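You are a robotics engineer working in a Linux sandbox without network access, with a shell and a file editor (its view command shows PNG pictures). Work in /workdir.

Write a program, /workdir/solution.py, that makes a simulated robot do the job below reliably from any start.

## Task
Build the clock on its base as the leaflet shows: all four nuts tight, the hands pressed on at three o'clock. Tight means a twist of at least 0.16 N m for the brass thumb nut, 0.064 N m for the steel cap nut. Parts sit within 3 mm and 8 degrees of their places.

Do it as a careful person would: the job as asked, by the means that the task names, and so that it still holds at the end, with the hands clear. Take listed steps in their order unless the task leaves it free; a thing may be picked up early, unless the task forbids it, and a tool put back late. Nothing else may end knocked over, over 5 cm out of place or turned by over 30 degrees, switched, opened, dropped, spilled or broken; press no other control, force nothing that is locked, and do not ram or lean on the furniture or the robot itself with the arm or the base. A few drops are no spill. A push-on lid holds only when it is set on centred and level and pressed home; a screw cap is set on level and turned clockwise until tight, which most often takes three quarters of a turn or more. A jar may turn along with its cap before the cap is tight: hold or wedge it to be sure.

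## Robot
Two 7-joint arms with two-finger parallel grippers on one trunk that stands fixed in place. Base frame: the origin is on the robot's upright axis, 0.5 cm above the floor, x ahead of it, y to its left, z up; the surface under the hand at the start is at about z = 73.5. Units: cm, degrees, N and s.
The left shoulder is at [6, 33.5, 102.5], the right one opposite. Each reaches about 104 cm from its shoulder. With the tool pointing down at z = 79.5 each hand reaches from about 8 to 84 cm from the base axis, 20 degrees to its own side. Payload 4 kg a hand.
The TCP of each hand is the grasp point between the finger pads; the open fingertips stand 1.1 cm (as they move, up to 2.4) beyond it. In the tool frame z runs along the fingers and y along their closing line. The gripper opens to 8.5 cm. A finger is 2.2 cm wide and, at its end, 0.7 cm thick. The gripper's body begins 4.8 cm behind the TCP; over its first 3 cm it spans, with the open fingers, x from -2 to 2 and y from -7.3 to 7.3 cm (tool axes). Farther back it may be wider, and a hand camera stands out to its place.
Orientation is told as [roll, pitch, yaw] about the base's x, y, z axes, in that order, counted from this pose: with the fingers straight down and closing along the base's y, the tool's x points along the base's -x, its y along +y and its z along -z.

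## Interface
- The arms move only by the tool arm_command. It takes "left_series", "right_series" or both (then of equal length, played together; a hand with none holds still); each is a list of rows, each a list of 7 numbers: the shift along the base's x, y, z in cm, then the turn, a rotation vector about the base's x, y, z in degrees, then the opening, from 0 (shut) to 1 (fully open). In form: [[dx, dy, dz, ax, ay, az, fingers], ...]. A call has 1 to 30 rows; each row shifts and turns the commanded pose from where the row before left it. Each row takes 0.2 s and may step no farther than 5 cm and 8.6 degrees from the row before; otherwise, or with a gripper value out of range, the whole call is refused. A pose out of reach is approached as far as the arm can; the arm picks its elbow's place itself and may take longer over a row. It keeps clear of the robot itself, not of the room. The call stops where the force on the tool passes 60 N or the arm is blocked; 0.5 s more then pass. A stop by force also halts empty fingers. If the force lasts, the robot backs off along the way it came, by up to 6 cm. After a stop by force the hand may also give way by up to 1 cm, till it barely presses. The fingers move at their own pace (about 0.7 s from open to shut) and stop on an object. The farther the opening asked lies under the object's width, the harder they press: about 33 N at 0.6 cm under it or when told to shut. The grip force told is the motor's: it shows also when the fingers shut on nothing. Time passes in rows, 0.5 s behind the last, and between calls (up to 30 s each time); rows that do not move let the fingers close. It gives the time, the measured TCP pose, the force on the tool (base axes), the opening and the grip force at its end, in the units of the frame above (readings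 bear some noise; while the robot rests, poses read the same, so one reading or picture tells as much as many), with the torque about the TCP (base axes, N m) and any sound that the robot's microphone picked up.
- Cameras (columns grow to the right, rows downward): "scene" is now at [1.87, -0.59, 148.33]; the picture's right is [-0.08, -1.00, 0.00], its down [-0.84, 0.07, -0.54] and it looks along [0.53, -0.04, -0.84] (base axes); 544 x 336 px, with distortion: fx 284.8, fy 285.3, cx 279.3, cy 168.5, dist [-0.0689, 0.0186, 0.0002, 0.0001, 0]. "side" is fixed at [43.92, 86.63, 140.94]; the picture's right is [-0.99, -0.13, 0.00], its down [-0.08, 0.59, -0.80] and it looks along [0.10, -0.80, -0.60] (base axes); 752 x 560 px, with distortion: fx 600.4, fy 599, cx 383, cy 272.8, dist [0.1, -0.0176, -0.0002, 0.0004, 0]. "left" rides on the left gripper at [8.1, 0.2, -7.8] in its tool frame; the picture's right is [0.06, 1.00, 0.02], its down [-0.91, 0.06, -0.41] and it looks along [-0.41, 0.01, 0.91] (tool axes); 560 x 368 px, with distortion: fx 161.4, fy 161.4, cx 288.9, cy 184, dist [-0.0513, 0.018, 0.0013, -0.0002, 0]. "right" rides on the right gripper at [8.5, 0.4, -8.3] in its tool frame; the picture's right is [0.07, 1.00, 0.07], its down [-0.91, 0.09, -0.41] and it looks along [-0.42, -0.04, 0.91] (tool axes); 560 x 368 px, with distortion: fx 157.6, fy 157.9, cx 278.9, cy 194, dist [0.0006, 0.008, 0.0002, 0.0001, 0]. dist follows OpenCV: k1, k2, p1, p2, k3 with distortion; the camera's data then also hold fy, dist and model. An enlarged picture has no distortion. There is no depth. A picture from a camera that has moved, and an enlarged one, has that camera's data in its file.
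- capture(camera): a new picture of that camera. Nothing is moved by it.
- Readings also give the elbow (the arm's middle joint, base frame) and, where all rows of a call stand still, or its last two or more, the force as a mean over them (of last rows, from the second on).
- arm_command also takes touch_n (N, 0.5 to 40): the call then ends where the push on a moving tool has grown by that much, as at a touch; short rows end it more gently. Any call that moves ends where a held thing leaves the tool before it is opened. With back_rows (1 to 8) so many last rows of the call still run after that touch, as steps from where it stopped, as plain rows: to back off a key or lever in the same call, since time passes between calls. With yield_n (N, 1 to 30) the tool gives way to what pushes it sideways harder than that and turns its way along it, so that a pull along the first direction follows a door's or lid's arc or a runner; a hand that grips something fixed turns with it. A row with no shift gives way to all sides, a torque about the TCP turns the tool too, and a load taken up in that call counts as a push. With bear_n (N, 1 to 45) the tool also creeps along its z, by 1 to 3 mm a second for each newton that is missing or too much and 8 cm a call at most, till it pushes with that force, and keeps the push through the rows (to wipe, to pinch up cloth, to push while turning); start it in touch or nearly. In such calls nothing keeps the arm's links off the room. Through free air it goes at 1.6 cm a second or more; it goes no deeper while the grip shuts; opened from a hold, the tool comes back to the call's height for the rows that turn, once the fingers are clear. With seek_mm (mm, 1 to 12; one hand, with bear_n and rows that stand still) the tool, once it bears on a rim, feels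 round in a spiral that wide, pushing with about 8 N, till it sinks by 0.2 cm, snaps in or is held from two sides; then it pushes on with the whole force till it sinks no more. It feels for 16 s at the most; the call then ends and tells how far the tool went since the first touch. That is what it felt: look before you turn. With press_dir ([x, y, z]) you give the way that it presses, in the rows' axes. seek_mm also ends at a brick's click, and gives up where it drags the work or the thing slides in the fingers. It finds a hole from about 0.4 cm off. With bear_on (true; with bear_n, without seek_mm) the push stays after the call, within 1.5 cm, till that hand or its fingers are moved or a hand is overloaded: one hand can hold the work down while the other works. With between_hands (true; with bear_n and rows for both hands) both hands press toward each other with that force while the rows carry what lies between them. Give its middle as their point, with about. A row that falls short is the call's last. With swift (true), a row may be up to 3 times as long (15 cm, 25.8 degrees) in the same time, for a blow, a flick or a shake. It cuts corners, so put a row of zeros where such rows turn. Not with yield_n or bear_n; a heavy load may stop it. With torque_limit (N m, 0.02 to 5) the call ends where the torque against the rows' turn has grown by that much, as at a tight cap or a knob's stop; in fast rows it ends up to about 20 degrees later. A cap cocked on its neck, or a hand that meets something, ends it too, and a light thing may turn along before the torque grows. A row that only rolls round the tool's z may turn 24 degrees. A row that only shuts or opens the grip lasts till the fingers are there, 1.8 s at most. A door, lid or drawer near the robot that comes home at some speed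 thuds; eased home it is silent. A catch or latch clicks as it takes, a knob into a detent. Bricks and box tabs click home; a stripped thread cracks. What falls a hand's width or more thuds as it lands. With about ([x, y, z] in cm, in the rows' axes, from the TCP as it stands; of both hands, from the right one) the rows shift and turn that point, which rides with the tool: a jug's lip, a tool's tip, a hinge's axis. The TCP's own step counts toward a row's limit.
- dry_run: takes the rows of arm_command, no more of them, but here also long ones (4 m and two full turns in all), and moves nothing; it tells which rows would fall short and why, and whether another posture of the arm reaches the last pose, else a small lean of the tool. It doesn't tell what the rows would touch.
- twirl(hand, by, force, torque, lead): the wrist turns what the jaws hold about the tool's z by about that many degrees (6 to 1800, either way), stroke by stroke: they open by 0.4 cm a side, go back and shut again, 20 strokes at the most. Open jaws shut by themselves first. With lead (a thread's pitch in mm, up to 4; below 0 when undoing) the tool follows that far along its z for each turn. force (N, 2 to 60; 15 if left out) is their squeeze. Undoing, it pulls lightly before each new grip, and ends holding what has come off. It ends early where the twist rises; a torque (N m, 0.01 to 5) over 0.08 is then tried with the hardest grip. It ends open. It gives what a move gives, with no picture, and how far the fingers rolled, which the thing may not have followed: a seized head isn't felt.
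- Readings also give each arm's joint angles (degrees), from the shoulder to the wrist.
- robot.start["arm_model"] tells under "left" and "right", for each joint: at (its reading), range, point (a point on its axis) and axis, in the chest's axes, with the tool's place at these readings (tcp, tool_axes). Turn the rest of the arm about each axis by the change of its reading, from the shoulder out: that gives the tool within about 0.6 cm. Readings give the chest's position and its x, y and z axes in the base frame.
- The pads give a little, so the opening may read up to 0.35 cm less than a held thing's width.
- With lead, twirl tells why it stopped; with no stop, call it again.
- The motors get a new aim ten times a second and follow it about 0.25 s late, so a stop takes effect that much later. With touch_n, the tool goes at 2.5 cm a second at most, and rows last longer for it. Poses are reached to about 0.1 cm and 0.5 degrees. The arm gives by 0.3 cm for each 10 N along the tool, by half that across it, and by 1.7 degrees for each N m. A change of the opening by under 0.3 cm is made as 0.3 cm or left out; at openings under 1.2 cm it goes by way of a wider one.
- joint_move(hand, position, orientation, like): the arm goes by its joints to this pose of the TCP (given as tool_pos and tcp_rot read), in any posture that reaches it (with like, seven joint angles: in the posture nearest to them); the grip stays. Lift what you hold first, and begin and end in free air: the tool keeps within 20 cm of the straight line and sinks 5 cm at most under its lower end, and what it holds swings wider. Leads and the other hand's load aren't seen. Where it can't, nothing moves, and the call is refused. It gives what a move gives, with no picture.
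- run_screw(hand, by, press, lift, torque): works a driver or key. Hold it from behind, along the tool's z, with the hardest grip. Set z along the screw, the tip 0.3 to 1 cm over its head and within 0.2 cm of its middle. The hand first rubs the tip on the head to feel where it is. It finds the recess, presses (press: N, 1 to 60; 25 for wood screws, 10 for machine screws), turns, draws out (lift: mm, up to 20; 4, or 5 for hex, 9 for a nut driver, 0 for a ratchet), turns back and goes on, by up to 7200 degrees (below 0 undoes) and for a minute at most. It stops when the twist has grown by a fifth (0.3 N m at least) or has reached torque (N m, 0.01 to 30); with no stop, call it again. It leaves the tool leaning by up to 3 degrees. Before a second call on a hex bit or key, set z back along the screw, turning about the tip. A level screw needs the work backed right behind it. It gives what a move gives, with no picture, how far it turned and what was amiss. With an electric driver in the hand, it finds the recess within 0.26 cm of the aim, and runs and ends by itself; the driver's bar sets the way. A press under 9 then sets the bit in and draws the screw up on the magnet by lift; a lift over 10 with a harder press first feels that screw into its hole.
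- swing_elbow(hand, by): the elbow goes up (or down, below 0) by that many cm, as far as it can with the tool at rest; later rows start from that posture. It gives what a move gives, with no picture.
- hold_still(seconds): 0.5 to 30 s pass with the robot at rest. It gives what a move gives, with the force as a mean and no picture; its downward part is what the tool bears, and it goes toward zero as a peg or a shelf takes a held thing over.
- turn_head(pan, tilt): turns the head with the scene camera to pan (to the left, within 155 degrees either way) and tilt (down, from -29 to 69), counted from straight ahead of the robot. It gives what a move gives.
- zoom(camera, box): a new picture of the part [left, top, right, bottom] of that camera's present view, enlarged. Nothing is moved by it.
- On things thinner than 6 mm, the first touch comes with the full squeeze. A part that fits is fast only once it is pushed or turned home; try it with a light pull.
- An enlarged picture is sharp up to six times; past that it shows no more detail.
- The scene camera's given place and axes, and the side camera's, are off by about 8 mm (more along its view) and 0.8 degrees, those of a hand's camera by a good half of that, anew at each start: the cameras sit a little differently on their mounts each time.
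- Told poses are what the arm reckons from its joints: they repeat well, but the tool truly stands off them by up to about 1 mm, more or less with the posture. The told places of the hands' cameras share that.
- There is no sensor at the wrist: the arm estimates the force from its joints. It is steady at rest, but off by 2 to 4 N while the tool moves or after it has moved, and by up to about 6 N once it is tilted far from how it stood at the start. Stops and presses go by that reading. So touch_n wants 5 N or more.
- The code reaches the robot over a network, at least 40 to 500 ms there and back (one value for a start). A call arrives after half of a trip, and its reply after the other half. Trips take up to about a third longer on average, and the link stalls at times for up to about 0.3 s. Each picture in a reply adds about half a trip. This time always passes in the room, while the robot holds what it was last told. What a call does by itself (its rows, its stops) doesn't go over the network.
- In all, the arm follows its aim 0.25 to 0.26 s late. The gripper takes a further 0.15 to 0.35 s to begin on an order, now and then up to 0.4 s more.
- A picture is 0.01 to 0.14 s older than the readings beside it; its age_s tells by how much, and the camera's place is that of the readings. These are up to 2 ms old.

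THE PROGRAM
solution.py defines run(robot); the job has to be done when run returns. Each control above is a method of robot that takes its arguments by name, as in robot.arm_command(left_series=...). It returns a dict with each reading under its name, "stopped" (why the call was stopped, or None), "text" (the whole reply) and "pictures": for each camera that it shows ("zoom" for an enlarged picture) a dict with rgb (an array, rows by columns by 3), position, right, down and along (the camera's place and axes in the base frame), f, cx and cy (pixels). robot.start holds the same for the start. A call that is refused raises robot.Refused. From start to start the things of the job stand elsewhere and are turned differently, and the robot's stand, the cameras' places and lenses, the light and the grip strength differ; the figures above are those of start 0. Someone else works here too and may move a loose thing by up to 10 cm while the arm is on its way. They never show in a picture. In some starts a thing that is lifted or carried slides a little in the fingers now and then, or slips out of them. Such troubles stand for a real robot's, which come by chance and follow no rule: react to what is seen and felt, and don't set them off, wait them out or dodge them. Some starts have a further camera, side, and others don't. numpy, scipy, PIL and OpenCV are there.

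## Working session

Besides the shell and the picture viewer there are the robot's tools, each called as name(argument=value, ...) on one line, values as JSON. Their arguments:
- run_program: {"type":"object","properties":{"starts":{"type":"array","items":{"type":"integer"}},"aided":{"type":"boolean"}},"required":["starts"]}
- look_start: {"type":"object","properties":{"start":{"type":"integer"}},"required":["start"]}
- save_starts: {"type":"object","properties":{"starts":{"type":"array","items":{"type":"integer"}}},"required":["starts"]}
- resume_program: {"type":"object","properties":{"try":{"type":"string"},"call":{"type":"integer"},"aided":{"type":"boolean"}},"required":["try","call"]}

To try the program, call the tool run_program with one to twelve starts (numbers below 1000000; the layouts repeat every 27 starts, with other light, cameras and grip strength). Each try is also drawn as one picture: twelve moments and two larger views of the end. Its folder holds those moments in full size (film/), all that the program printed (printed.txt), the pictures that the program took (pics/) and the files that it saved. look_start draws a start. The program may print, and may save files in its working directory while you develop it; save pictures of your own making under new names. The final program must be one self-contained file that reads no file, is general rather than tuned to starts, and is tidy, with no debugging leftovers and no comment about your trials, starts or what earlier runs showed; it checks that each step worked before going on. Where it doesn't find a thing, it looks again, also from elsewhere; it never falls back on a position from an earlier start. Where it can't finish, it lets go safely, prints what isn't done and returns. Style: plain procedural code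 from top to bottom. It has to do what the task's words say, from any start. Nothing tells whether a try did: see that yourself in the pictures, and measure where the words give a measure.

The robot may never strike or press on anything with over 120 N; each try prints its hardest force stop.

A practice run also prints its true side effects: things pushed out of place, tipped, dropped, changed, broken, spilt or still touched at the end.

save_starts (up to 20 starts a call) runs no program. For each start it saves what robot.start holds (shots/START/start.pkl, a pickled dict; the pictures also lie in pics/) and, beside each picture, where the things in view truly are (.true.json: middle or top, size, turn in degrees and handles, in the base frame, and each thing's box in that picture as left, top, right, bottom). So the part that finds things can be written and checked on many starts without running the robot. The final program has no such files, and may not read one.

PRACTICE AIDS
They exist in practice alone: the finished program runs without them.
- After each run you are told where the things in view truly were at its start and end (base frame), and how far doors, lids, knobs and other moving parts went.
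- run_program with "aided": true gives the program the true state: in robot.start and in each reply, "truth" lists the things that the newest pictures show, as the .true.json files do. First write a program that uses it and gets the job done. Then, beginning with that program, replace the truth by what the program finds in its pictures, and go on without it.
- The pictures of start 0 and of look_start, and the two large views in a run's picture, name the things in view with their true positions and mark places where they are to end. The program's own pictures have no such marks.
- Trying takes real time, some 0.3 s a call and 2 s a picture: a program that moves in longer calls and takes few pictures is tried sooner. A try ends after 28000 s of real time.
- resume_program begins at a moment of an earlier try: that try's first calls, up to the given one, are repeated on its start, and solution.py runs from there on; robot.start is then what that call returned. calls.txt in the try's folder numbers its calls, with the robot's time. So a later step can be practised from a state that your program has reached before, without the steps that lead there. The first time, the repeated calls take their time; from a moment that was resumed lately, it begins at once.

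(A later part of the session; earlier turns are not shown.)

```bash
cd /workdir && cat src/15_room.py src/20_vision.py
```

```text
# ---------------------------------------------------------------- keeping clear

def fingertip(opening):
    """How far the fingertips stand beyond the TCP."""
    return np.sqrt(5.715 ** 2 - (opening / 2 - 0.55) ** 2) - 3.265


@lru_cache
def gripper_solids(opening):
    """Corners of convex solids that cover the gripper's +y half: pad, two links, palm, body and camera."""
    gap, tip = opening / 2 - 0.05, fingertip(opening) + 0.05
    sections = [
        (-1.15, 1.15, [(gap, tip), (gap + 0.8, tip), (gap + 1.45, tip - 0.6), (gap + 1.45, tip - 4), (gap, tip - 4)]),
        (-1.8, 1.8, [(gap, tip - 3.6), (gap + 3.1, tip - 4.4), (6.5 + gap / 3.5, -6.5 - gap / 2), (gap, tip - 5.2)]),
        (-2, 2, [(gap, tip - 4.3), (gap + 1.4, tip - 4.3), (2, -7.5), (0.6, -7.5)]),
        (-2, 2, [(-1, -4.8), (2.2, -4.8), (4.2, -8), (-1, -8)]),
        (-5.5, 4, [(-4, -8), (4.2, -8), (4.2, -WRIST), (-4, -WRIST)]),
        (4, 10.5, [(-4, -7.5), (4.5, -7.5), (4.5, -14), (-4, -14)])]
    return [np.array([(x, y, z) for y, z in corners for x in ends]) for *ends, corners in sections]


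CAUTION = (1, 2, 2, 2, 4, 4)


@lru_cache
def gripper_faces(opening):
    """The planes of these solids, scaled so that those farther from the fingertips ask for more room."""
    return [np.unique(ConvexHull(corners).equations.round(4), axis=0) / scale
            for corners, scale in zip(gripper_solids(opening), CAUTION)]


def room(points, pose, opening):
    """How far the gripper at this pose keeps from the points."""
    local = placed(inverse(pose), points)
    local[:, 1] = abs(local[:, 1])
    local = local[(local[:, 1] < 10) & (abs(local[:, 0] - 2.5) < 12)]
    return min((faces[:, :3] @ local.T + faces[:, 3:]).max(0).min(initial=1.0) for faces in gripper_faces(opening))


def headroom(pose, opening, level):
    """How far the gripper at this pose keeps above a level."""
    slope = pose[1][2] * [1, 0, 1] - abs(pose[1][2]) * [0, 1, 0]
    return min(((corners @ slope).min() + pose[0][2] - level) / scale
               for corners, scale in zip(gripper_solids(opening), CAUTION))


def crowding(gap):
    return np.inf if gap < 0.08 else 4 * max(0.0, 0.6 - gap) ** 2


def bulk(kind, pose):
    form = FALLEN.get(kind, SHAPES[kind])
    return placed(pose, np.vstack([form.edges[::2, :3], form.patches[0][1]]))


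def obstacles(job, without=None):
    """Points on the leaflet, the clock as built so far and the loose parts."""
    clock = [circle(r if z <= shoulder else 0.3, z, 6, (x, y))[:, :3] for x, y, tip, shoulder, r in PINS.values()
             for z in (shoulder - 1.5, *np.linspace(shoulder, tip, int(tip - shoulder) + 2))]
    clock += [grid(PLATE * UP, 14.5, 8.75, 1.25).reshape(-1, 3)] + [bulk(*fitted) for fitted in job.fitted]
    loose = [bulk(part.kind, part.pose) for part in job.loose if part is not without]
    return np.vstack([job.leaflet, placed(job.base, np.vstack(clock))] + loose)


def aloft(job, pose, load=np.zeros((1, 3))):
    """The tool pose raised until the fingers and their load (points in the tool's axes) pass over the clock."""
    hang = max(2.7, -(load @ pose[1][2]).min())
    return shifted(pose, UP * max(0.0, job.base[0][2] + 14.2 + hang - pose[0][2]))


def drawn_in(hand, pose, by):
    away = (pose[0] - SHOULDER[hand]) * [1, 1, 0]
    return shifted(pose, -away / norm(away) * np.clip(norm(away) - 42, 0, by))


def route_trouble(job, hand, stations, load):
    """Above zero where the way through these poses is out of reach or comes near the leaflet."""
    trouble = 0.0
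    for pose in (pose for a, b in zip(stations, stations[1:]) for pose in path(hand, a, b, 3)):
        gap = min(room(job.leaflet, pose, WIDEST), cdist(placed(pose, load), job.leaflet).min(initial=9) / 6)
        trouble += max(0.0, 0.6 - gap) + 0.3 * np.isinf(strain(hand, *pose))
    return trouble


def travel(job, hand, goal, load=np.zeros((1, 3))):
    """Takes the tool up, and over to above the goal; the other hand makes way first."""
    if job.at_work not in (None, hand):
        park(job)
    job.at_work = hand
    start, end = aloft(job, tool(job, hand), load), aloft(job, goal, load)
    routes = [[start, end]] + [[start, *(shifted(drawn_in(hand, pose, by), UP * rise) for pose in (start, end)), end]
                               for rise in (0, 14) for by in (8, 16, 26, 40)]
    if route_trouble(job, hand, routes[0], load) > 0:
        routes.sort(key=lambda route: route_trouble(job, hand, route, load))
    if move(job, hand, *routes[0]) == 'out of reach':
        joint_move(job, hand, *end)


def park(job):
    if job.at_work:
        travel(job, job.at_work, park_pose(job.at_work))
        job.at_work = None


# ---------------------------------------------------------------- pictures

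def make_view(picture, mount, fingers=()):
    """A picture with its camera's data; `fingers` are sets of corners of solids that hide what is behind them."""
    u, _, vt = np.linalg.svd(np.column_stack([picture['right'], picture['down'], picture['along']]))
    view = mounted(SimpleNamespace(
        rgb=picture['rgb'], told=(np.array(picture['position'], float), u @ vt), dist=picture.get('dist'),
        focal=np.array([picture['f'], picture.get('fy', picture['f'])]),
        middle=np.array([picture['cx'], picture['cy']]), size=np.array(picture['rgb'].shape[1::-1]), layers={}), mount)
    view.clear = np.ones(view.rgb.shape[:2], np.float32)
    for corners in fingers:
        cv2.fillConvexPoly(view.clear, cv2.convexHull(project(view, corners).round().astype(np.int32)), 0)
    view.gx, view.gy = gradients(view.rgb, view.clear, 1.0)
    return view


def gradients(rgb, clear, blur):
    soft = cv2.GaussianBlur(np.sqrt(rgb.astype(np.float32) + 4), (0, 0), blur)
    return [cv2.Sobel(soft, cv2.CV_32F, *order) * clear[..., None] / 8 for order in ((1, 0), (0, 1))]


def mounted(view, mount):
    """The view with its camera shifted and turned, in the camera's own axes, from where it is told to be."""
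    origin, axes = chain(view.told, (mount[:3], rodrigues(mount[3:])))
    return SimpleNamespace(**{**vars(view), 'origin': origin, 'axes': axes})


def camera_of(view):
    """A view's camera data without its pixels."""
    return SimpleNamespace(**{name: value for name, value in vars(view).items()
                              if name not in ('rgb', 'clear', 'gx', 'gy', 'layers')})


def project(view, points):
    local = (np.asarray(points, float) - view.origin) @ view.axes
    xy = local[..., :2] / np.maximum(local[..., 2:], 0.5)
    if view.dist is not None:
        k1, k2, p1, p2, k3 = view.dist
        r2 = np.minimum((xy * xy).sum(-1, keepdims=True), 8)
        xy = xy * (1 + r2 * (k1 + r2 * (k2 + r2 * k3)) + 2 * (xy @ [[p2], [p1]])) + r2 * [p2, p1]
    return xy * view.focal + view.middle


def sight(view, pixels):
    """Unit rays through pixels."""
    xy = (np.asarray(pixels, float) - view.middle) / view.focal
    if view.dist is not None:
        xy = cv2.undistortPointsIter(xy.reshape(-1, 1, 2), LEVEL, np.array(view.dist, float), None, None,
                                     (cv2.TERM_CRITERIA_COUNT, 30, 0)).reshape(xy.shape)
    rays = np.concatenate([xy, np.ones_like(xy[..., :1])], -1) @ view.axes.T
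    return rays / norm(rays, axis=-1, keepdims=True)


def at_height(view, pixels, z):
    rays = sight(view, pixels)
    return view.origin + rays * (z - view.origin[2]) / np.minimum(rays[..., 2:], -0.05)


def pixels_per_cm(view, point):
    return view.focal[0] / max(1.0, (point - view.origin) @ view.axes[:, 2])


def sample(image, pixels):
    pixels = np.asarray(pixels, np.float32)
    values = cv2.remap(image, pixels.reshape(-1, pixels.shape[-2], 2), None, cv2.INTER_LINEAR)
    return values.reshape(pixels.shape[:-1] + image.shape[2:])


def outline(view, form, pose):
    """The edges of a shape that the camera can see, as points with their tangents."""
    eye = (view.origin - pose[0]) @ pose[1]
    edges = form.edges
    if len(form.drums):
        x, y, radius, low, high = form.drums.T
        toward = np.arctan2(eye[1] - y, eye[0] - x)
        half = np.arccos(radius / np.maximum(np.hypot(eye[0] - x, eye[1] - y), radius))
        sides = [np.column_stack([x + radius * np.cos(a), y + radius * np.sin(a), low + (high - low) * k,
                                  0 * x, 0 * x, 1 + 0 * x])[half > 1.2]
                 for a in (toward - half, toward + half) for k in (0.2, 0.4, 0.6, 0.8)]
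        edges = np.vstack([edges] + sides)
        start, ray = edges[:, None, :3], (eye - edges[:, :3])[:, None]
        offset = start[..., :2] - form.drums[:, :2]
        ends = np.sort([(z - start[..., 2]) / ray[..., 2] for z in (low + 0.01, high - 0.01)], axis=0)
        nearest = -(offset * ray[..., :2]).sum(-1) / ((ray[..., :2] ** 2).sum(-1) + 1e-9)
        nearest = np.clip(nearest, np.maximum(ends[0], 0), ends[1])
        hidden = (ends[1] > 0) & (norm(offset + nearest[..., None] * ray[..., :2], axis=-1) < radius - 0.01)
        edges = edges[~hidden.any(1)]
    return np.hstack([placed(pose, edges[:, :3]), edges[:, 3:] @ pose[1].T])


def edge_pixels(view, edges):
    """Where edge points fall in the picture, and their normals there."""
    pixels = project(view, edges[:, :3])
    along = project(view, edges[:, :3] + 0.01 * edges[:, 3:]) - pixels
    return pixels, along[:, ::-1] * [1, -1] / (norm(along, axis=1, keepdims=True) + 1e-12)


def across(gx, gy, nx, ny):
    """By how much the colour changes faster across an edge than along it."""
    return np.maximum(norm(gx * nx + gy * ny, axis=-1) - norm(gx * ny - gy * nx, axis=-1), 0)


def ramp(value, low, high):
    return np.clip((value - low) / (high - low), 0, 1)


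def layers_of(view, shrink):
    """Edge strength in eight directions, then how well each pixel suits each colour name."""
    if shrink not in view.layers:
        rgb, clear = [cv2.resize(image, None, fx=1 / shrink, fy=1 / shrink, interpolation=cv2.INTER_AREA)
                      for image in (view.rgb, view.clear)]
        clear = cv2.erode(clear, np.ones((3, 3)))
        gx, gy = gradients(rgb, clear, 0.7)
        strength = np.array([across(gx, gy, float(np.cos(a)), float(np.sin(a))) for a in np.arange(8) * np.pi / 8])
        r, g, b = np.log(cv2.GaussianBlur(rgb.astype(np.float32), (0, 0), 0.6) + 6).transpose(2, 0, 1)
        light = np.maximum(r, g) - np.percentile(g[clear >= clear.max()], 60)
        yellow = ramp(g - b - 0.8 * (r - g), 0.12, 0.3)
        brass = yellow * ramp(r - g, 0.02, 0.1)
        copper = (1 - 0.7 * yellow) * ramp(r - g, 0.22, 0.34)
        steel = ramp(abs(r - b), 0.45, 0.25) * ramp(light, -1.0, -0.6)
        black = ramp(light, -0.35, -0.8)
        hole = ramp(cv2.morphologyEx(light, cv2.MORPH_BLACKHAT, np.ones((17, 17))), 0.15, 0.5)
        pale = ramp(abs(r - b), 0.6, 0.4) * ramp(r - np.percentile(r, 30), 0.25, 0.5)
        colours = np.array([brass, copper, steel, black, hole, pale, 1 - brass, 1 - black, 1 - pale]) * clear
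        view.layers[shrink] = np.pad(np.concatenate([strength / (strength + 0.3), colours]),
                                     ((0, 0), (MARGIN, MARGIN), (MARGIN, MARGIN))).astype(np.float32)
    return view.layers[shrink]


MARGIN = 90


def search(view, form, pose, reach, detail=14):
    """Slides a shape up to `reach` cm over the picture, seen at about `detail` pixels a cm; gives (score, pose)."""
    edges = outline(view, form, pose)
    middle = edges[:, :3].mean(0)
    scale = pixels_per_cm(view, middle)
    shrink = max(1, round(scale / detail))
    layers = layers_of(view, shrink)
    half = int(min(reach * scale / shrink + 1, MARGIN / 2 - 1))
    windows = np.lib.stride_tricks.sliding_window_view(layers, (2 * half + 1,) * 2, axis=(1, 2))

    def mean_of(layer, pixels):
        corner = np.round((pixels + 0.5) / shrink - 0.5).astype(int) + MARGIN - half
        column, row = np.clip(corner, 0, np.array(windows.shape[2:0:-1]) - 1).T
        return windows[layer, row, column].mean(0)

    pixels, normals = edge_pixels(view, edges)
    score = mean_of(np.round(np.arctan2(normals[:, 1], normals[:, 0]) * 8 / np.pi).astype(int) % 8, pixels)
    for colour, points in form.patches:
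        score *= 0.2 + 0.8 * mean_of(colour, project(view, placed(pose, points)))
    row, column = np.unravel_index(score.argmax(), score.shape)
    found = at_height(view, project(view, middle) + shrink * np.array([column - half, row - half]), middle[2])
    return float(score[row, column]), (pose[0] + found - middle, pose[1])


def scan(view, form, cells, reach):
    """Searches for a shape round each cell where its main colour shows; gives the best (score, pose) for each."""
    colour, points = form.patches[0]
    size = int(2 * reach * max(pixels_per_cm(view, cell) for cell in cells)) + 1
    near = cv2.dilate(layers_of(view, 1)[colour], np.ones((size, size)))
    results = {}
    for stance in form.stances:
        likely = sample(near, project(view, cells[:, None] + placed(stance, points)) + MARGIN).mean(1) > 0.6
        for k in np.flatnonzero(likely):
            results.setdefault(k, []).append(search(view, form, shifted(stance, cells[k]), reach))
    return [best_of(tries) for tries in results.values()]


def snap(view, edges, spread):
    """The nearest clear edge in the picture for each edge point: its pixel, normal and weight."""
    pixels, normals = edge_pixels(view, edges)
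    steps = np.arange(-int(6 * spread + 2), int(6 * spread + 2) + 1) * 0.5
    probes = pixels[:, None] + steps[:, None] * normals[:, None]
    s = across(sample(view.gx, probes), sample(view.gy, probes), normals[:, None, :1], normals[:, None, 1:])
    mid = s[:, 1:-1]
    weight = (mid >= s[:, :-2]) * (mid > s[:, 2:]) * mid / (mid + 0.15) * np.exp(-0.5 * (steps[1:-1] / spread) ** 2)
    rows, best = np.arange(len(s)), weight.argmax(1)
    a, b, c = s[rows, best], s[rows, best + 1], s[rows, best + 2]
    shift = steps[best + 1] + 0.25 * np.clip((c - a) / np.maximum(2 * b - a - c, 1e-6), -1, 1)
    return pixels + shift[:, None] * normals, normals, weight[rows, best]


def agreement(view, form, pose):
    """How well the visible part of a shape's outline lies on edges of the picture, from 0 to 1."""
    edges = outline(view, form, pose)
    seen = sample(view.clear, project(view, edges[:, :3]))
    return float((snap(view, edges, 1.5)[2] * seen).sum() / max(seen.sum(), 0.4 * len(seen)))


def nudged(pose, change, pivot):
    """The pose shifted by change[:3] and turned by change[3:] about a point of its own."""
    axes = rodrigues(change[3:]) @ pose[1]
    return pose[0] + change[:3] + (pose[1] - axes) @ pivot, axes


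def refine(views, form, pose, doubt, spreads=(4, 3, 2, 1.5, 1.2)):
    """Fits a shape's pose to the edges in the views; `doubt` is how far each shift and turn may be off."""
    pivot = form.edges[:, :3].mean(0)
    change, prior = np.zeros(6), np.diag(1 / np.square(doubt))
    for spread in spreads:
        now = nudged(pose, change, pivot)
        slopes, misses, weights = [], [], []
        for view in views:
            edges = outline(view, form, now)
            local = placed(inverse(now), edges[:, :3])
            found, normals, weight = snap(view, edges, spread)
            off = np.array([((project(view, placed(nudged(pose, change + d, pivot), local)) - found) * normals).sum(1)
                            for d in 1e-4 * np.eye(7, 6, -1)])
            slopes.append((off[1:] - off[0]).T / 1e-4)
            misses.append(off[0])
            weights.append(weight)
        slope, miss, weight, step = np.vstack(slopes), np.concatenate(misses), np.concatenate(weights), np.zeros(6)
        for _ in range(4):
            w = weight / (1 + ((miss + slope @ step) / (0.6 * spread)) ** 2)
            step = np.linalg.solve(slope.T @ (slope * w[:, None]) + prior, -slope.T @ (w * miss) - prior @ change)
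        change = change + step
    pose = nudged(pose, change, pivot)
    return np.mean([agreement(view, form, pose) for view in views]), pose


def best_of(results):
    return max(results, key=lambda result: result[0], default=(0.0, None))


def ranked(results, least=0.0):
    return sorted((result for result in results if result[0] >= least), key=lambda result: -result[0])


def crossing(views, points):
    """Where the views' lines of sight to their points pass nearest one another, and how far they miss that place."""
    sideways = [LEVEL - np.outer(ray, ray) / (ray @ ray) for ray in (p - view.origin for view, p in zip(views, points))]
    place = np.linalg.solve(sum(sideways) + 1e-3 * LEVEL, sum(map(np.dot, sideways, points)) + 1e-3 * points[0])
    return place, max(norm(matrix @ (place - p)) for matrix, p in zip(sideways, points))


def recognise(views, form, poses, reach):
    """Of poses that may each be off by up to `reach`, fits the likeliest to all views; gives the best (score, pose)."""
    tries = []
    for pose in poses:
        scores, found = zip(*(search(view, form, pose, reach) for view in views))
        middle = pose[1] @ form.edges[:, :3].mean(0)
        place, miss = crossing(views, [p + middle for p, _ in found])
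        tries.append((np.mean(scores) / (1 + (miss / 0.5) ** 2), (place - middle, pose[1])))
    fits = [refine(views, form, pose, [0.2, 0.2, 0.3, 0.1, 0.1, 0.1], (8, 6, 4, 3, 2, 1.5, 1.2))
            for _, pose in ranked(tries)[:16]]
    return best_of((score * ramp(np.mean([search(view, form, pose, 0)[0] for view in views]), -0.4, 0.6), pose)
                   for score, pose in fits)


def lens(job, camera, pose=None):
    """A camera's whole view from where it stands now, or with the tool at a pose, to aim by."""
    view = job.lenses[camera]
    if camera in SIDE:
        view.told = chain(pose or tool(job, camera), job.brackets[camera])
    return mounted(view, job.mounts[camera])


def in_frame(view, points):
    pixels = project(view, points)
    return ((pixels > 4) & (pixels < view.size - 4)).all(1)


def look(job, camera, box=None):
    if box is None:
        picture = job.robot.capture(camera=camera)['pictures'][camera]
    else:
        picture = job.robot.zoom(camera=camera, box=[int(round(x)) for x in box])['pictures']['zoom']
    fingers = []
    if camera in SIDE:
        solids = gripper_solids(job.reading[camera + '_opening'])[:4]
        fingers = [placed(tool(job, camera), corners * [1, side, 1]) for corners in solids for side in (-1, 1)]
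    return make_view(picture, job.mounts[camera], fingers)


def look_round(job, pan, tilt):
    job.reading = job.robot.turn_head(pan=pan, tilt=tilt)
    view = look(job, 'scene')
    job.lenses['scene'] = camera_of(view)
    return view


def look_at(job, camera, points, rim):
    """An enlarged view of these points and `rim` cm round them."""
    wide = lens(job, camera)
    pixels, margin = project(wide, points), rim * pixels_per_cm(wide, points.mean(0))
    low, high = np.clip([pixels.min(0) - margin, pixels.max(0) + margin], 0, wide.size)
    size = wide.size * max(((high - low) / wide.size).max(), 1 / 6)
    corner = np.clip((low + high - size) / 2, 0, wide.size - size)
    return look(job, camera, [*corner, *(corner + size)] if size[0] < 0.85 * wide.size[0] else None)


def close_ups(job, camera, points, rim):
    """Fully enlarged views that between them show the points, each with the indices of its own."""
    wide = lens(job, camera)
    pixels = project(wide, points)
    todo = np.flatnonzero(in_frame(wide, points))
    while len(todo):
        first = todo[pixels[todo, 0].argmin()]
        span = np.maximum(wide.size / 6 - 2 * rim * pixels_per_cm(wide, points[first]), 1)
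        corners = [pixels[first] - span * [0.01, part] for part in np.linspace(0.01, 0.99, 7)]
        group = max((todo[((pixels[todo] >= c) & (pixels[todo] <= c + span)).all(1)] for c in corners), key=len)
        yield look_at(job, camera, points[group], rim), group
        todo = np.setdiff1d(todo, group)
```

```bash
cd /workdir && cat src/30_base.py src/40_survey.py src/45_planning.py
```

```text
# ---------------------------------------------------------------- the base and the cameras' mounts

def pin_tip(base, name):
    return placed(base, PINS[name][:3])


def sight_pins(job, hand, base, names, reach):
    """The tips of these pins that the hand's camera shows clearly, as (view, name, pixel)."""
    tips = np.array([pin_tip(base, name) for name in names]).reshape(-1, 3)
    sightings = []
    for view, group in close_ups(job, hand, tips, 0.8 + reach):
        for k in group:
            if sample(view.clear, project(view, tips[k] + circle(0.5, 0, 8)[:, :3])).min() > 0.5:
                _, pose = search(view, SHAPES['pin'], (tips[k], LEVEL), reach, 50)
                score, pose = refine([view], SHAPES['pin'], pose, [0.1, 0.1] + [1e-4] * 4, (2, 1.5, 1))
                if score > 0.4:
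                    sightings.append((camera_of(view), names[k], project(view, pose[0])))
    return sightings


def adjust(sightings, mount, base, mount_doubt, base_doubt):
    """The camera mount and base pose that explain the sightings best, and each sighting's miss in cm."""
    def state(x):
        return mount + x[:6], (base[0] + x[6:9], about_z(x[9]) @ base[1])

    def misses(x):
        new_mount, new_base = state(x)
        views = {id(view): mounted(view, new_mount) for view, _, _ in sightings}
        return np.array([(project(views[id(view)], pin_tip(new_base, name)) - pixel)
                         / pixels_per_cm(view, pin_tip(base, name)) for view, name, pixel in sightings])

    doubt = np.concatenate([mount_doubt, base_doubt])
    x = np.zeros(10)
    for tolerance in (1.0, 0.2, 0.07, 0.05):
        weight = 1 / np.hypot(1, norm(misses(x), axis=1, keepdims=True) / tolerance)
        x = least_squares(lambda y: np.append(misses(y) * weight / 0.04, y / doubt), x, x_scale=doubt).x
    return *state(x), norm(misses(x), axis=1)


MOUNT_DOUBT = np.array([0.5, 0.5, 0.5, 0.012, 0.012, 0.012])


def apparent_base(view, base, reach, turns):
    """The base's pose as this view shows it, whatever the error of the camera's place."""
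    _, pose = best_of(search(view, SHAPES['base'], (base[0] + UP * rise, about_z(turn) @ base[1]), reach, 5)
                      for turn in turns for rise in (-1.4, -0.7, 0, 0.7, 1.4))
    return refine([view], SHAPES['base'], pose, [1, 1, 1, 0.02, 0.02, 0.03], (3, 2, 1.5, 1.2, 1))


def mount_from(view, apparent, true):
    """The mount with which a thing that appears at one pose is seen at its true one."""
    shift, turn = chain(chain(inverse(view.told), chain(true, inverse(apparent))), (view.origin, view.axes))
    return np.append(shift, Rotation.from_matrix(turn).as_rotvec())


def find_base(job, height):
    """The base's pose by the scene camera, though maybe the wrong way round."""
    for head in HEADS:
        view = look_round(job, *head)
        score, pose = best_of(scan(view, SHAPES['base'], grid([60, 0, height], 32, 48, 8).reshape(-1, 3), 5))
        if pose:
            view = look_at(job, 'scene', bulk('base', pose), 6)
            score, pose = best_of(apparent_base(view, turned(pose, half), 4, (-3, 0, 3)) for half in (0, 180))
        if score > 0.5:
            return upright(pose)
    raise GiveUp('the base is not to be seen')


def lookout(job, hand, point, turn, tilt, offset=(0, 0)):
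    """(cost, tool pose) for looking down at a point of the table from about this far beyond it and to its left."""
    ahead, stations = azimuth(hand, point), []
    for lean, out in product(range(0, 50, 5), range(-36, 16, 2)):
        axes = tool_axes(ahead - turn * SIDE[hand], lean)
        eye = point + about_z(ahead) @ [offset[0] + out, offset[1], 0]
        pose = np.append((eye - axes @ job.brackets[hand][0])[:2], job.base[0][2] + 21 - lean / 25), axes
        cost = strain(hand, *pose) + 9 * crowding(room(job.leaflet, pose, WIDEST))
        view = lens(job, hand, pose)
        askance = max(0.0, norm(project(view, point) - view.middle) / view.focal[0] - 0.6)
        stations.append((cost + 0.3 * abs(out) + 0.1 * abs(tilt - lean) + 9 * askance, pose))
    return cheapest(stations)


def overview(job, hand, turn, tilt):
    """Brings the hand's camera over the base; gives the sightings of its pins once its way round is known."""
    travel(job, hand, lookout(job, hand, job.base[0], turn, tilt)[1])
    view = look_at(job, hand, bulk('base', job.base), 5)
    bases = [apparent_base(view, turned(job.base, half), 4, (-3, -1.5, 0, 1.5, 3))[1] for half in job.ways_round]
    sightings = [sight_pins(job, hand, base, list(PINS), 0.3) for base in bases]
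    counts = [len(found) for found in sightings]
    if np.ptp(counts) >= 3:
        job.base, job.ways_round = turned(job.base, job.ways_round[np.argmax(counts)]), (0,)
    return max(sightings, key=len) if len(job.ways_round) == 1 else []


def calibrate(job, hand):
    """Finds how the hand's camera truly sits, and the base with it, from the pins seen from five sides."""
    sightings = []
    for turn, tilt in 2 * ((-100, 5), (-45, 25), (0, 45), (45, 25), (100, 5)):
        found = overview(job, hand, turn, tilt)
        if len(found) >= 5:
            sightings.append(found)
            job.mounts[hand], job.base, misses = adjust(sum(sightings, []), np.zeros(6), job.base, MOUNT_DOUBT,
                                                        [3, 3, 3, 5])
            note('calibrate', hand, len(found), job.mounts[hand] * [1, 1, 1, 57, 57, 57], job.base[0], np.percentile(misses, [50, 90]))
            if len(sightings) >= 5 and np.median(misses) < 0.07:
                return
    raise GiveUp(f"the {hand} hand's camera does not show the pins of the base")


def follow_base(job):
    """Finds the base again by the scene camera, in case it has been moved."""
    view = look_at(job, 'scene', bulk('base', job.base), 12)
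    score, pose = best_of(apparent_base(view, (place, job.base[1]), 5, range(-30, 31, 3))
                          for place in grid(job.base[0], 8, 8, 8).reshape(-1, 3))
    note('follow', score, pose[0] - job.base[0])
    if score > 0.4 and norm(bulk('base', upright(pose)) - bulk('base', job.base), axis=1).max() > 0.7:
        job.base = at_height(view, project(view, pose[0]), job.base[0][2]), upright(pose)[1]


def align_scene_camera(job):
    view = look_at(job, 'scene', bulk('base', job.base), 6)
    score, apparent = apparent_base(view, job.base, 4, (-2, 0, 2))
    if score > 0.5:
        job.mounts['scene'] = mount_from(view, apparent, job.base)


# ---------------------------------------------------------------- the table

def bare_table(view, points, base):
    """Which of these grid points show the bare table top, and which lie within the table's outline."""
    colour = sample(cv2.GaussianBlur(np.log(view.rgb.astype(np.float32) + 6), (0, 0), 0.8), project(view, points))
    tone = colour @ np.array([[0.15, 1, 0], [0, -1, 0.6], [0, 0, -0.6]], np.float32)
    away = abs(points - base[0])
    beside = (away[..., 0] < 15) & (away[..., 1] > 17) & (away[..., 1] < 45)
    like = norm(tone - np.median(tone[beside], 0), axis=-1) < 0.1
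    smooth = cv2.morphologyEx(colour, cv2.MORPH_GRADIENT, np.ones((2, 2))).max(-1) < 0.09
    _, labels = cv2.connectedComponents(cv2.morphologyEx(np.uint8(like & smooth), cv2.MORPH_OPEN, np.ones((3, 3))))
    bare = np.isin(labels, np.flatnonzero(np.bincount(labels[beside])[1:] > 0.1 * beside.sum()) + 1)
    within = cv2.fillConvexPoly(np.zeros(bare.shape, np.uint8), cv2.convexHull(cv2.findNonZero(np.uint8(bare))), 1)
    return bare, within > 0


def covered(view, things, points, rim):
    """Which points show within `rim` pixels of one of the things, each a (kind, pose)."""
    mask = np.zeros(view.size[::-1], np.float32)
    for kind, pose in things:
        hull = cv2.convexHull(project(view, bulk(kind, pose)).round().astype(np.int32))
        cv2.polylines(cv2.fillConvexPoly(mask, hull, 1), [hull], True, 1, 2 * rim + 1)
    return sample(mask, project(view, points)) > 0.5


def by_marks(view, pose, span):
    """The dial's pose, turned by up to `span` degrees to fit its hour ticks and the red mark on its y axis."""
    turns = np.arange(-span, span, 0.15)
    ticks = np.array([about_z(90 + 30 * hour) @ [r, 0, 1.5] for hour in range(12) for r in (7.38, 7.48, 7.58)])
    pixels = project(view, placed(pose, [ticks @ about_z(turn).T for turn in turns]))
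    colour = sample(cv2.GaussianBlur(np.log(view.rgb.astype(np.float32) + 6), (0, 0), 1.0), pixels)
    seen = sample(cv2.erode(view.clear, np.ones((9, 9))), pixels) > 0.99
    dark = np.clip(np.median(colour[seen, 1]) - colour[..., 1], -0.2, 0.8) * seen
    red = (colour[..., 0] - colour[..., 1]) * seen
    score = dark[:, 3:].sum(1) / (seen[:, 3:].sum(1) + 1) + np.minimum(red[:, :3], 0.5).mean(1)
    return pose[0], pose[1] @ about_z(turns[score.argmax()])


def spot(view, kind, pose, reach):
    """Finds a part within `reach` of a pose, however it is turned if it stands upright; gives (score, pose)."""
    form = form_of(kind, pose)
    poses = [shifted(stance, pose[0]) for stance in form.stances] if lean_of(pose[1]) < 1 else [pose]
    score, pose = best_of(search(view, form, start, reach) for start in poses)
    _, pose = refine([view], form, pose, [0.1, 0.1, 1e-3, 1e-4, 1e-4, 0.04])
    return score, by_marks(view, pose, 180) if kind == 'dial' else pose


def apart(kind, pose, things):
    return all(cdist(bulk(kind, pose)[:, :2], placed(other, SHAPES[name].patches[0][1])[:, :2]).min() > 0.4
               for name, other in things)


def survey(job, kinds, head=HEADS[0], missing=None):
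    """Maps the table by the scene camera: the leaflet, the upright parts of these kinds, clutter and bare ground.

    Gives (score, pose) for whatever else looks like the missing kind, however it lies."""
    park(job)
    view = look_round(job, *head)
    if missing:
        follow_base(job)
    points = grid(job.base[0], 45, 85, 0.5)
    bare, within = bare_table(view, points, job.base)
    coarse = points[::16, ::16][within[::16, ::16]]
    fixed, found = [('base', job.base)], []
    score, pose = best_of(scan(view, SHAPES['leaflet'], coarse, 5))
    if score > 0.3:
        fixed.append(('leaflet', pose))
        job.leaflet = placed(pose, np.vstack([leaflet_border(inset) for inset in np.arange(0, 14, 2)])[:, :3])
    results = {kind: scan(view, SHAPES[kind], coarse + 1.2 * UP * (kind == 'bridge'), 5)
               for kind in ('bridge', 'dial') if kind in (*kinds, missing)}
    for kind in set(results) - {missing}:
        score, pose = best_of(result for result in results[kind] if not covered(view, fixed, [result[1][0]], 0))
        if score > 0.25:
            found.append((kind, spot(look_at(job, 'scene', bulk(kind, pose), 2), kind, pose, 1.5)[1]))
    busy = cv2.dilate(cv2.erode(np.uint8(within), np.ones((7, 7))) & ~bare, np.ones((5, 5))) > 0
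    cells = points[::6, ::6][busy[::6, ::6]]
    cells = cells[~covered(view, fixed + [thing for thing in found if thing[0] == 'bridge'], cells + UP, 0)]
    small = [kind for kind in SMALL_PARTS if kind in (*kinds, missing)]
    for close, group in close_ups(job, 'scene', cells, 4) if small else ():
        for kind in small:
            form = FALLEN[kind] if kind == missing else SHAPES[kind]
            results[kind] = results.get(kind, []) + scan(close, form, cells[group], 1.8)
    for kind in small:
        for score, pose in ranked(results.get(kind, []), 0.28):
            wanted = sum(name == kind for name, _ in found) < kinds.count(kind)
            if wanted and apart(kind, pose, found) and not covered(view, fixed, [pose[0] + UP], 0):
                found.append((kind, pose))
                note('survey', kind, round(score, 2), pose[0], off_truth(job, kind, pose))
    job.loose = [SimpleNamespace(kind=kind, pose=pose, examined=False) for kind, pose in found]
    job.clutter = points[within & ~bare & ~covered(view, fixed + found, points, 3)] + UP
    job.bare = points[::6, ::6][cv2.distanceTransform(np.uint8(bare), cv2.DIST_L2, 3)[::6, ::6] > 7]
    return [(score * (1 if apart(missing, pose, found) else 0.5), pose) for score, pose in results.get(missing, [])]


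def views_round(job, points, rim):
    """Views of the points from three sides, by the hand that gets there best."""
    stations = {hand: [lookout(job, hand, points.mean(0), 0, 15, offset) for offset in ((2, 13), (-14, 0), (2, -13))]
                for hand in SIDE}
    hand = min(SIDE, key=lambda side: sum(cost for cost, _ in stations[side]) + (side != job.at_work))
    job.opening[hand], views = WIDEST, []
    for _, pose in stations[hand]:
        travel(job, hand, pose)
        views.append(look_at(job, hand, points, rim))
    return views


def examine(job, kind, pose):
    """Has a close look near a pose for a loose part, however it lies; gives (score, pose)."""
    form, middle = FALLEN[kind], middle_of(kind, pose)
    views = views_round(job, bulk(kind, pose), 3.5)
    poses = [shifted(stance, np.append((middle - middle_of(kind, stance))[:2], job.base[0][2] + 0.4))
             for stance in form.stances]
    score, pose = recognise(views, form, poses, 3)
    pose = upright(pose) if lean_of(pose[1]) < (1.2 if kind in ('bridge', 'dial') else 3) else pose
    pose = by_marks(views[0], pose, 180) if kind == 'dial' else pose
    gap = bulk(kind, pose)[:, 2].min() - job.base[0][2]
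    fitted = any(norm(chain(job.base, seat)[0] - pose[0]) < 1 for name, seat in job.fitted if name == kind)
    note('examine', kind, score, 'lean', lean_of(pose[1]), 'gap', gap, pose[0], off_truth(job, kind, pose), keep=(kind, pose, dict(job.mounts)))
    return score * (gap > -0.7 and not fitted), shifted(pose, -UP * min(gap, 0))


def enter(job, kind, pose):
    """Adds an examined part to the map."""
    job.loose.append(SimpleNamespace(kind=kind, pose=pose, examined=True))
    job.clutter = job.clutter[~covered(lens(job, 'scene'), [(kind, pose)], job.clutter - UP, 3)]


def sweep(job, kind):
    """Looks by the hands' cameras on and beside the base, where the scene camera's view is poor."""
    results = []
    for place in placed(job.base, [(x, y, 1) for x, y in ((-10, 7), (10, 7), (10, -7), (-10, -7))]):
        hand = min(SIDE, key=lambda side: lookout(job, side, place, 0, 15)[0] + (side != job.at_work))
        job.opening[hand] = WIDEST
        travel(job, hand, lookout(job, hand, place, 0, 15)[1])
        cells = placed((place, job.base[1]), grid(0, 9, 6, 3).reshape(-1, 3))
        results += scan(look_at(job, hand, cells, 4), FALLEN[kind], cells, 1.8)
    return results


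def search_for(job, kind):
    """Maps the table anew, and examines what may be parts of this kind until they are found."""
    kinds = [step.kind for step in STEPS[len(job.fitted):]]
    for head in (HEADS[0], None, *HEADS):
        hints = survey(job, [other for other in kinds if other != kind], head, kind) if head else sweep(job, kind)
        tried, seen = [], []
        for _, pose in ranked(hints, 0.2):
            if sum(score > 0.5 for score, _ in seen) == kinds.count(kind) or len(tried) == kinds.count(kind) + 3:
                break
            if all(norm(middle_of(kind, pose) - place) > 2.5 for place in tried):
                tried.append(middle_of(kind, pose))
                seen.append(examine(job, kind, pose))
        for _, pose in ranked(seen, 0.33)[:kinds.count(kind)]:
            if all(norm(pose[0] - part.pose[0]) > 1 for part in job.loose):
                enter(job, kind, pose)
        if any(part.kind == kind for part in job.loose):
            return
    raise GiveUp(f'the {kind} is not to be found')


# ---------------------------------------------------------------- choosing a hand and a hold

def holds(kind):
    """Ways to hold a part from above, as (cost, tool pose in the part's frame)."""
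    height, width, depth = GRIPS[kind]
    places = [(0.0, (0, 0, 0), 0)]
    if kind == 'bridge':
        places = [(0.5 * abs(x) + 3 * z, (x, 0, z), heading)
                  for z in (0, 0.4) for x in (0, -2.5, 2.5, -4, 4) for heading in (0, 180)]
    elif kind == 'dial':
        places = [(0.0, 6.58 * about_z(a)[:, 0], a + b) for a in range(0, 360, 10) for b in (-90, 90)]
    elif kind in POINTERS:
        places = [(0.0, (0, 0, 0), flat) for flat in np.arange(22.5, 360, 45)]
    for tilt, aside, cost in ((0, 0, 0), (0, 0.45, 0.6), (12, 0.3, 0.8), (22, 0.55, 1.3), (32, 0.7, 2), (42, 0.7, 3.2)):
        for extra, place, heading in places:
            axes = tool_axes(heading, tilt)
            touch = place + UP * (height - depth + (1.1 - aside) * np.sin(np.radians(tilt)))
            yield cost + extra, (touch - axes @ [-aside, 0, fingertip(width)], axes)


def side_holds(kind):
    """Ways to hold a fallen part, across its axis or along it, as (cost, tool pose in the part's frame, width)."""
    point, width = SIDE_GRIPS[kind]
    height = GRIPS[kind][0]
    headings = range(0, 360, 90 if kind in HANDS else 180 if kind in POINTERS else 360)
    frames = [(point, about_z(heading), width) for heading in headings]
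    if kind in (*HANDS, *TWIST):
        frames += [(UP * height / 2, rodrigues([side * np.pi / 2, 0, 0]), height) for side in (1, -1)]
    for (point, frame, width), tilt in product(frames, range(-170, 181, 10)):
        axes = frame @ tool_axes(0, tilt)
        for aside, bite, cost in ((0, 1.1, 0), (0.3, 0.6, 0.3), (0.8, 0.5, 1), (0.8, 0.33, 2)):
            for side in (1, -1) if aside else (1,):
                hold = point - axes @ [side * aside, 0, fingertip(width) - bite], axes
                if room(bulk(kind, (np.zeros(3), LEVEL)), hold, width + 0.9) > 0.08:
                    yield 1 + cost, hold, width


def like_poses(kind, pose):
    """The poses in which a part looks the same as in this one."""
    step = 180 if kind == 'bridge' else 360 if kind == 'dial' or kind in POINTERS else 10
    return [(pose[0], pose[1] @ about_z(turn)) for turn in range(0, 360, step)]


def nearest_like(kind, pose, axes):
    """The pose, turned as near to these axes as the part's symmetry allows."""
    likes = like_poses(kind, pose)
    if len(likes) > 2:
        return pose[0], pose[1] @ about_z(bearing(axes[:, 0] @ pose[1]))
    return max(likes, key=lambda like: like[1][:, 0] @ axes[:, 0])


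def load_of(kind, hold):
    return np.vstack([bulk(kind, inverse(hold))[::3], inverse(hold)[0]])


def reach_cost(job, hand, pose, load):
    return (strain(hand, *pose) + strain(hand, *aloft(job, pose, load))) / 2 + 0.001 * abs(posture(hand, *pose)[0][6])


def cramp(job, around, pose, opening):
    """The cost of having the gripper at this pose, for its nearness to the table and the things on it."""
    cost = crowding(headroom(pose, opening, job.base[0][2]) + 0.02)
    if cost == np.inf:
        return cost
    return max(cost / 2, crowding(room(around, pose, opening))) + min(2.0, crowding(room(job.clutter, pose, opening)))


def ways_to_take(job, hand, kind, pose, hold, width, around):
    """Gives (cost, tool pose, opening) for each way to take the part from this pose."""
    load = load_of(kind, hold)
    for at in (chain(like, hold) for like in like_poses(kind, pose)):
        cost = reach_cost(job, hand, at, load) + 3 * abs(at[1][2, 1]) if at[1][2, 2] < -0.4 else np.inf
        for extra, play in ((0, 1.4), (0.5, 0.6)) if cost < np.inf else ():
            opening = min(width + play, WIDEST)
            yield cost + extra + cramp(job, around, at, opening), at, opening


def ways_to_put(job, hand, kind, pose, hold, around, fall):
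    """Gives (cost, tool pose, drop) for each way to put the part there, letting go up to `fall` cm early."""
    load = load_of(kind, hold)
    for at in (chain(like, hold) for like in like_poses(kind, pose)):
        cost = reach_cost(job, hand, at, load)
        for drop in (0, 0.7, 1.4, 2.1) if cost < np.inf else ():
            if drop <= fall:
                yield cost + drop + crowding(room(around, shifted(at, UP * drop), GRIPS[kind][1] + 0.5)), at, drop


def cheapest(ways):
    return min(ways, key=lambda way: way[0], default=(np.inf, None, None))


def plan(job, part, source, step):
    """The best way for one hand to bring a part from a pose to its pin."""
    kind, width = part.kind, GRIPS[part.kind][1]
    around, target = obstacles(job, part), chain(job.base, seat_of(step))
    best = SimpleNamespace(cost=np.inf, part=part)
    for cost, hold in holds(kind) if lean_of(source[1]) < 70 else ():
        for hand in SIDE if cost < best.cost else ():
            put_cost, put, drop = cheapest(ways_to_put(job, hand, kind, target, hold, around, step.fall))
            if cost + put_cost < best.cost:
                take_cost, take, opening = cheapest(ways_to_take(job, hand, kind, source, hold, width, around))
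                if cost + put_cost + take_cost < best.cost:
                    best = SimpleNamespace(cost=cost + put_cost + take_cost, part=part, hand=hand, hold=hold,
                                           width=width, take=take, opening=opening, put=put, drop=drop, rest=None)
    return best


def rests(kind, hold, width):
    """Gives (cost, tilt, height) for each tool pose at which the held part meets the table; upright is cheapest."""
    points = bulk(kind, inverse(hold))
    for tilt in range(-44, 65, 2):
        axes = tool_axes(0, tilt)
        heights = points @ axes[2]
        cost = (lean_of(axes @ hold[1].T) / 25) ** 2 + 2 * (heights.mean() - heights.min())
        yield cost + crowding(headroom((-UP * heights.min(), axes), width, 0) + 0.02) / 2, tilt, -heights.min()


def ways_to_set_down(job, part, hand, hold, width):
    """Tool poses that leave the part on bare ground and as upright as can be, the best first."""
    around, load = obstacles(job, part), load_of(part.kind, hold)
    extent = cdist(load, inverse(hold)[0][None]).max()
    space = cdist(job.bare[:, :2], np.vstack([around[::3], job.clutter[::3]])[:, :2]).min(1) - extent
    awkward = (0.1 * abs(norm((job.bare - SHOULDER[hand])[:, :2], axis=1) - 48) + 0.04 * abs(job.bare[:, 1])
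               - 0.4 * np.minimum(space, 6) + 50 * np.maximum(1.5 - space, 0))
    ways = []
    for (cost, tilt, height), k in product(sorted(rests(part.kind, hold, width))[:7:3], np.argsort(awkward)[:40:4]):
        for heading in range(-150, 151, 30) if cost < np.inf else ():
            axes = tool_axes(azimuth(hand, job.bare[k]) + heading, tilt)
            at = job.bare[k] + UP * height - axes @ inverse(hold)[0] * [1, 1, 0], axes
            effort = cost + awkward[k] + reach_cost(job, hand, at, load)
            if effort < np.inf:
                ways.append((effort + cramp(job, around, at, min(width + 1, WIDEST)), at))
    return sorted((way for way in ways if way[0] < np.inf), key=lambda way: way[0])


def relay(job, part, step):
    """A way to move the part to bare ground so that it is then upright, or nearer to that, and within reach."""
    kind, around, takes = part.kind, obstacles(job, part), []
    options = [(*option, GRIPS[kind][1]) for option in holds(kind)]
    options += list(side_holds(kind)) if lean_of(part.pose[1]) > 25 and kind in SIDE_GRIPS else []
    for (cost, hold, width), hand in product(options, SIDE):
        take_cost, take, opening = cheapest(ways_to_take(job, hand, kind, part.pose, hold, width, around))
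        if take_cost < np.inf:
            takes.append(SimpleNamespace(cost=cost + take_cost + min(rests(kind, hold, width))[0], part=part,
                                         hand=hand, hold=hold, width=width, take=take, opening=opening, put=None))
    for way in sorted(takes, key=lambda way: way.cost)[:12]:
        for _, way.rest in ways_to_set_down(job, part, way.hand, way.hold, way.width)[:60:3]:
            after = chain(way.rest, inverse(way.hold))
            if lean_of(part.pose[1]) > 15 or plan(job, part, upright(after), step).cost < np.inf:
                return way
    raise GiveUp(f'the {kind} cannot be gripped where it lies')
```

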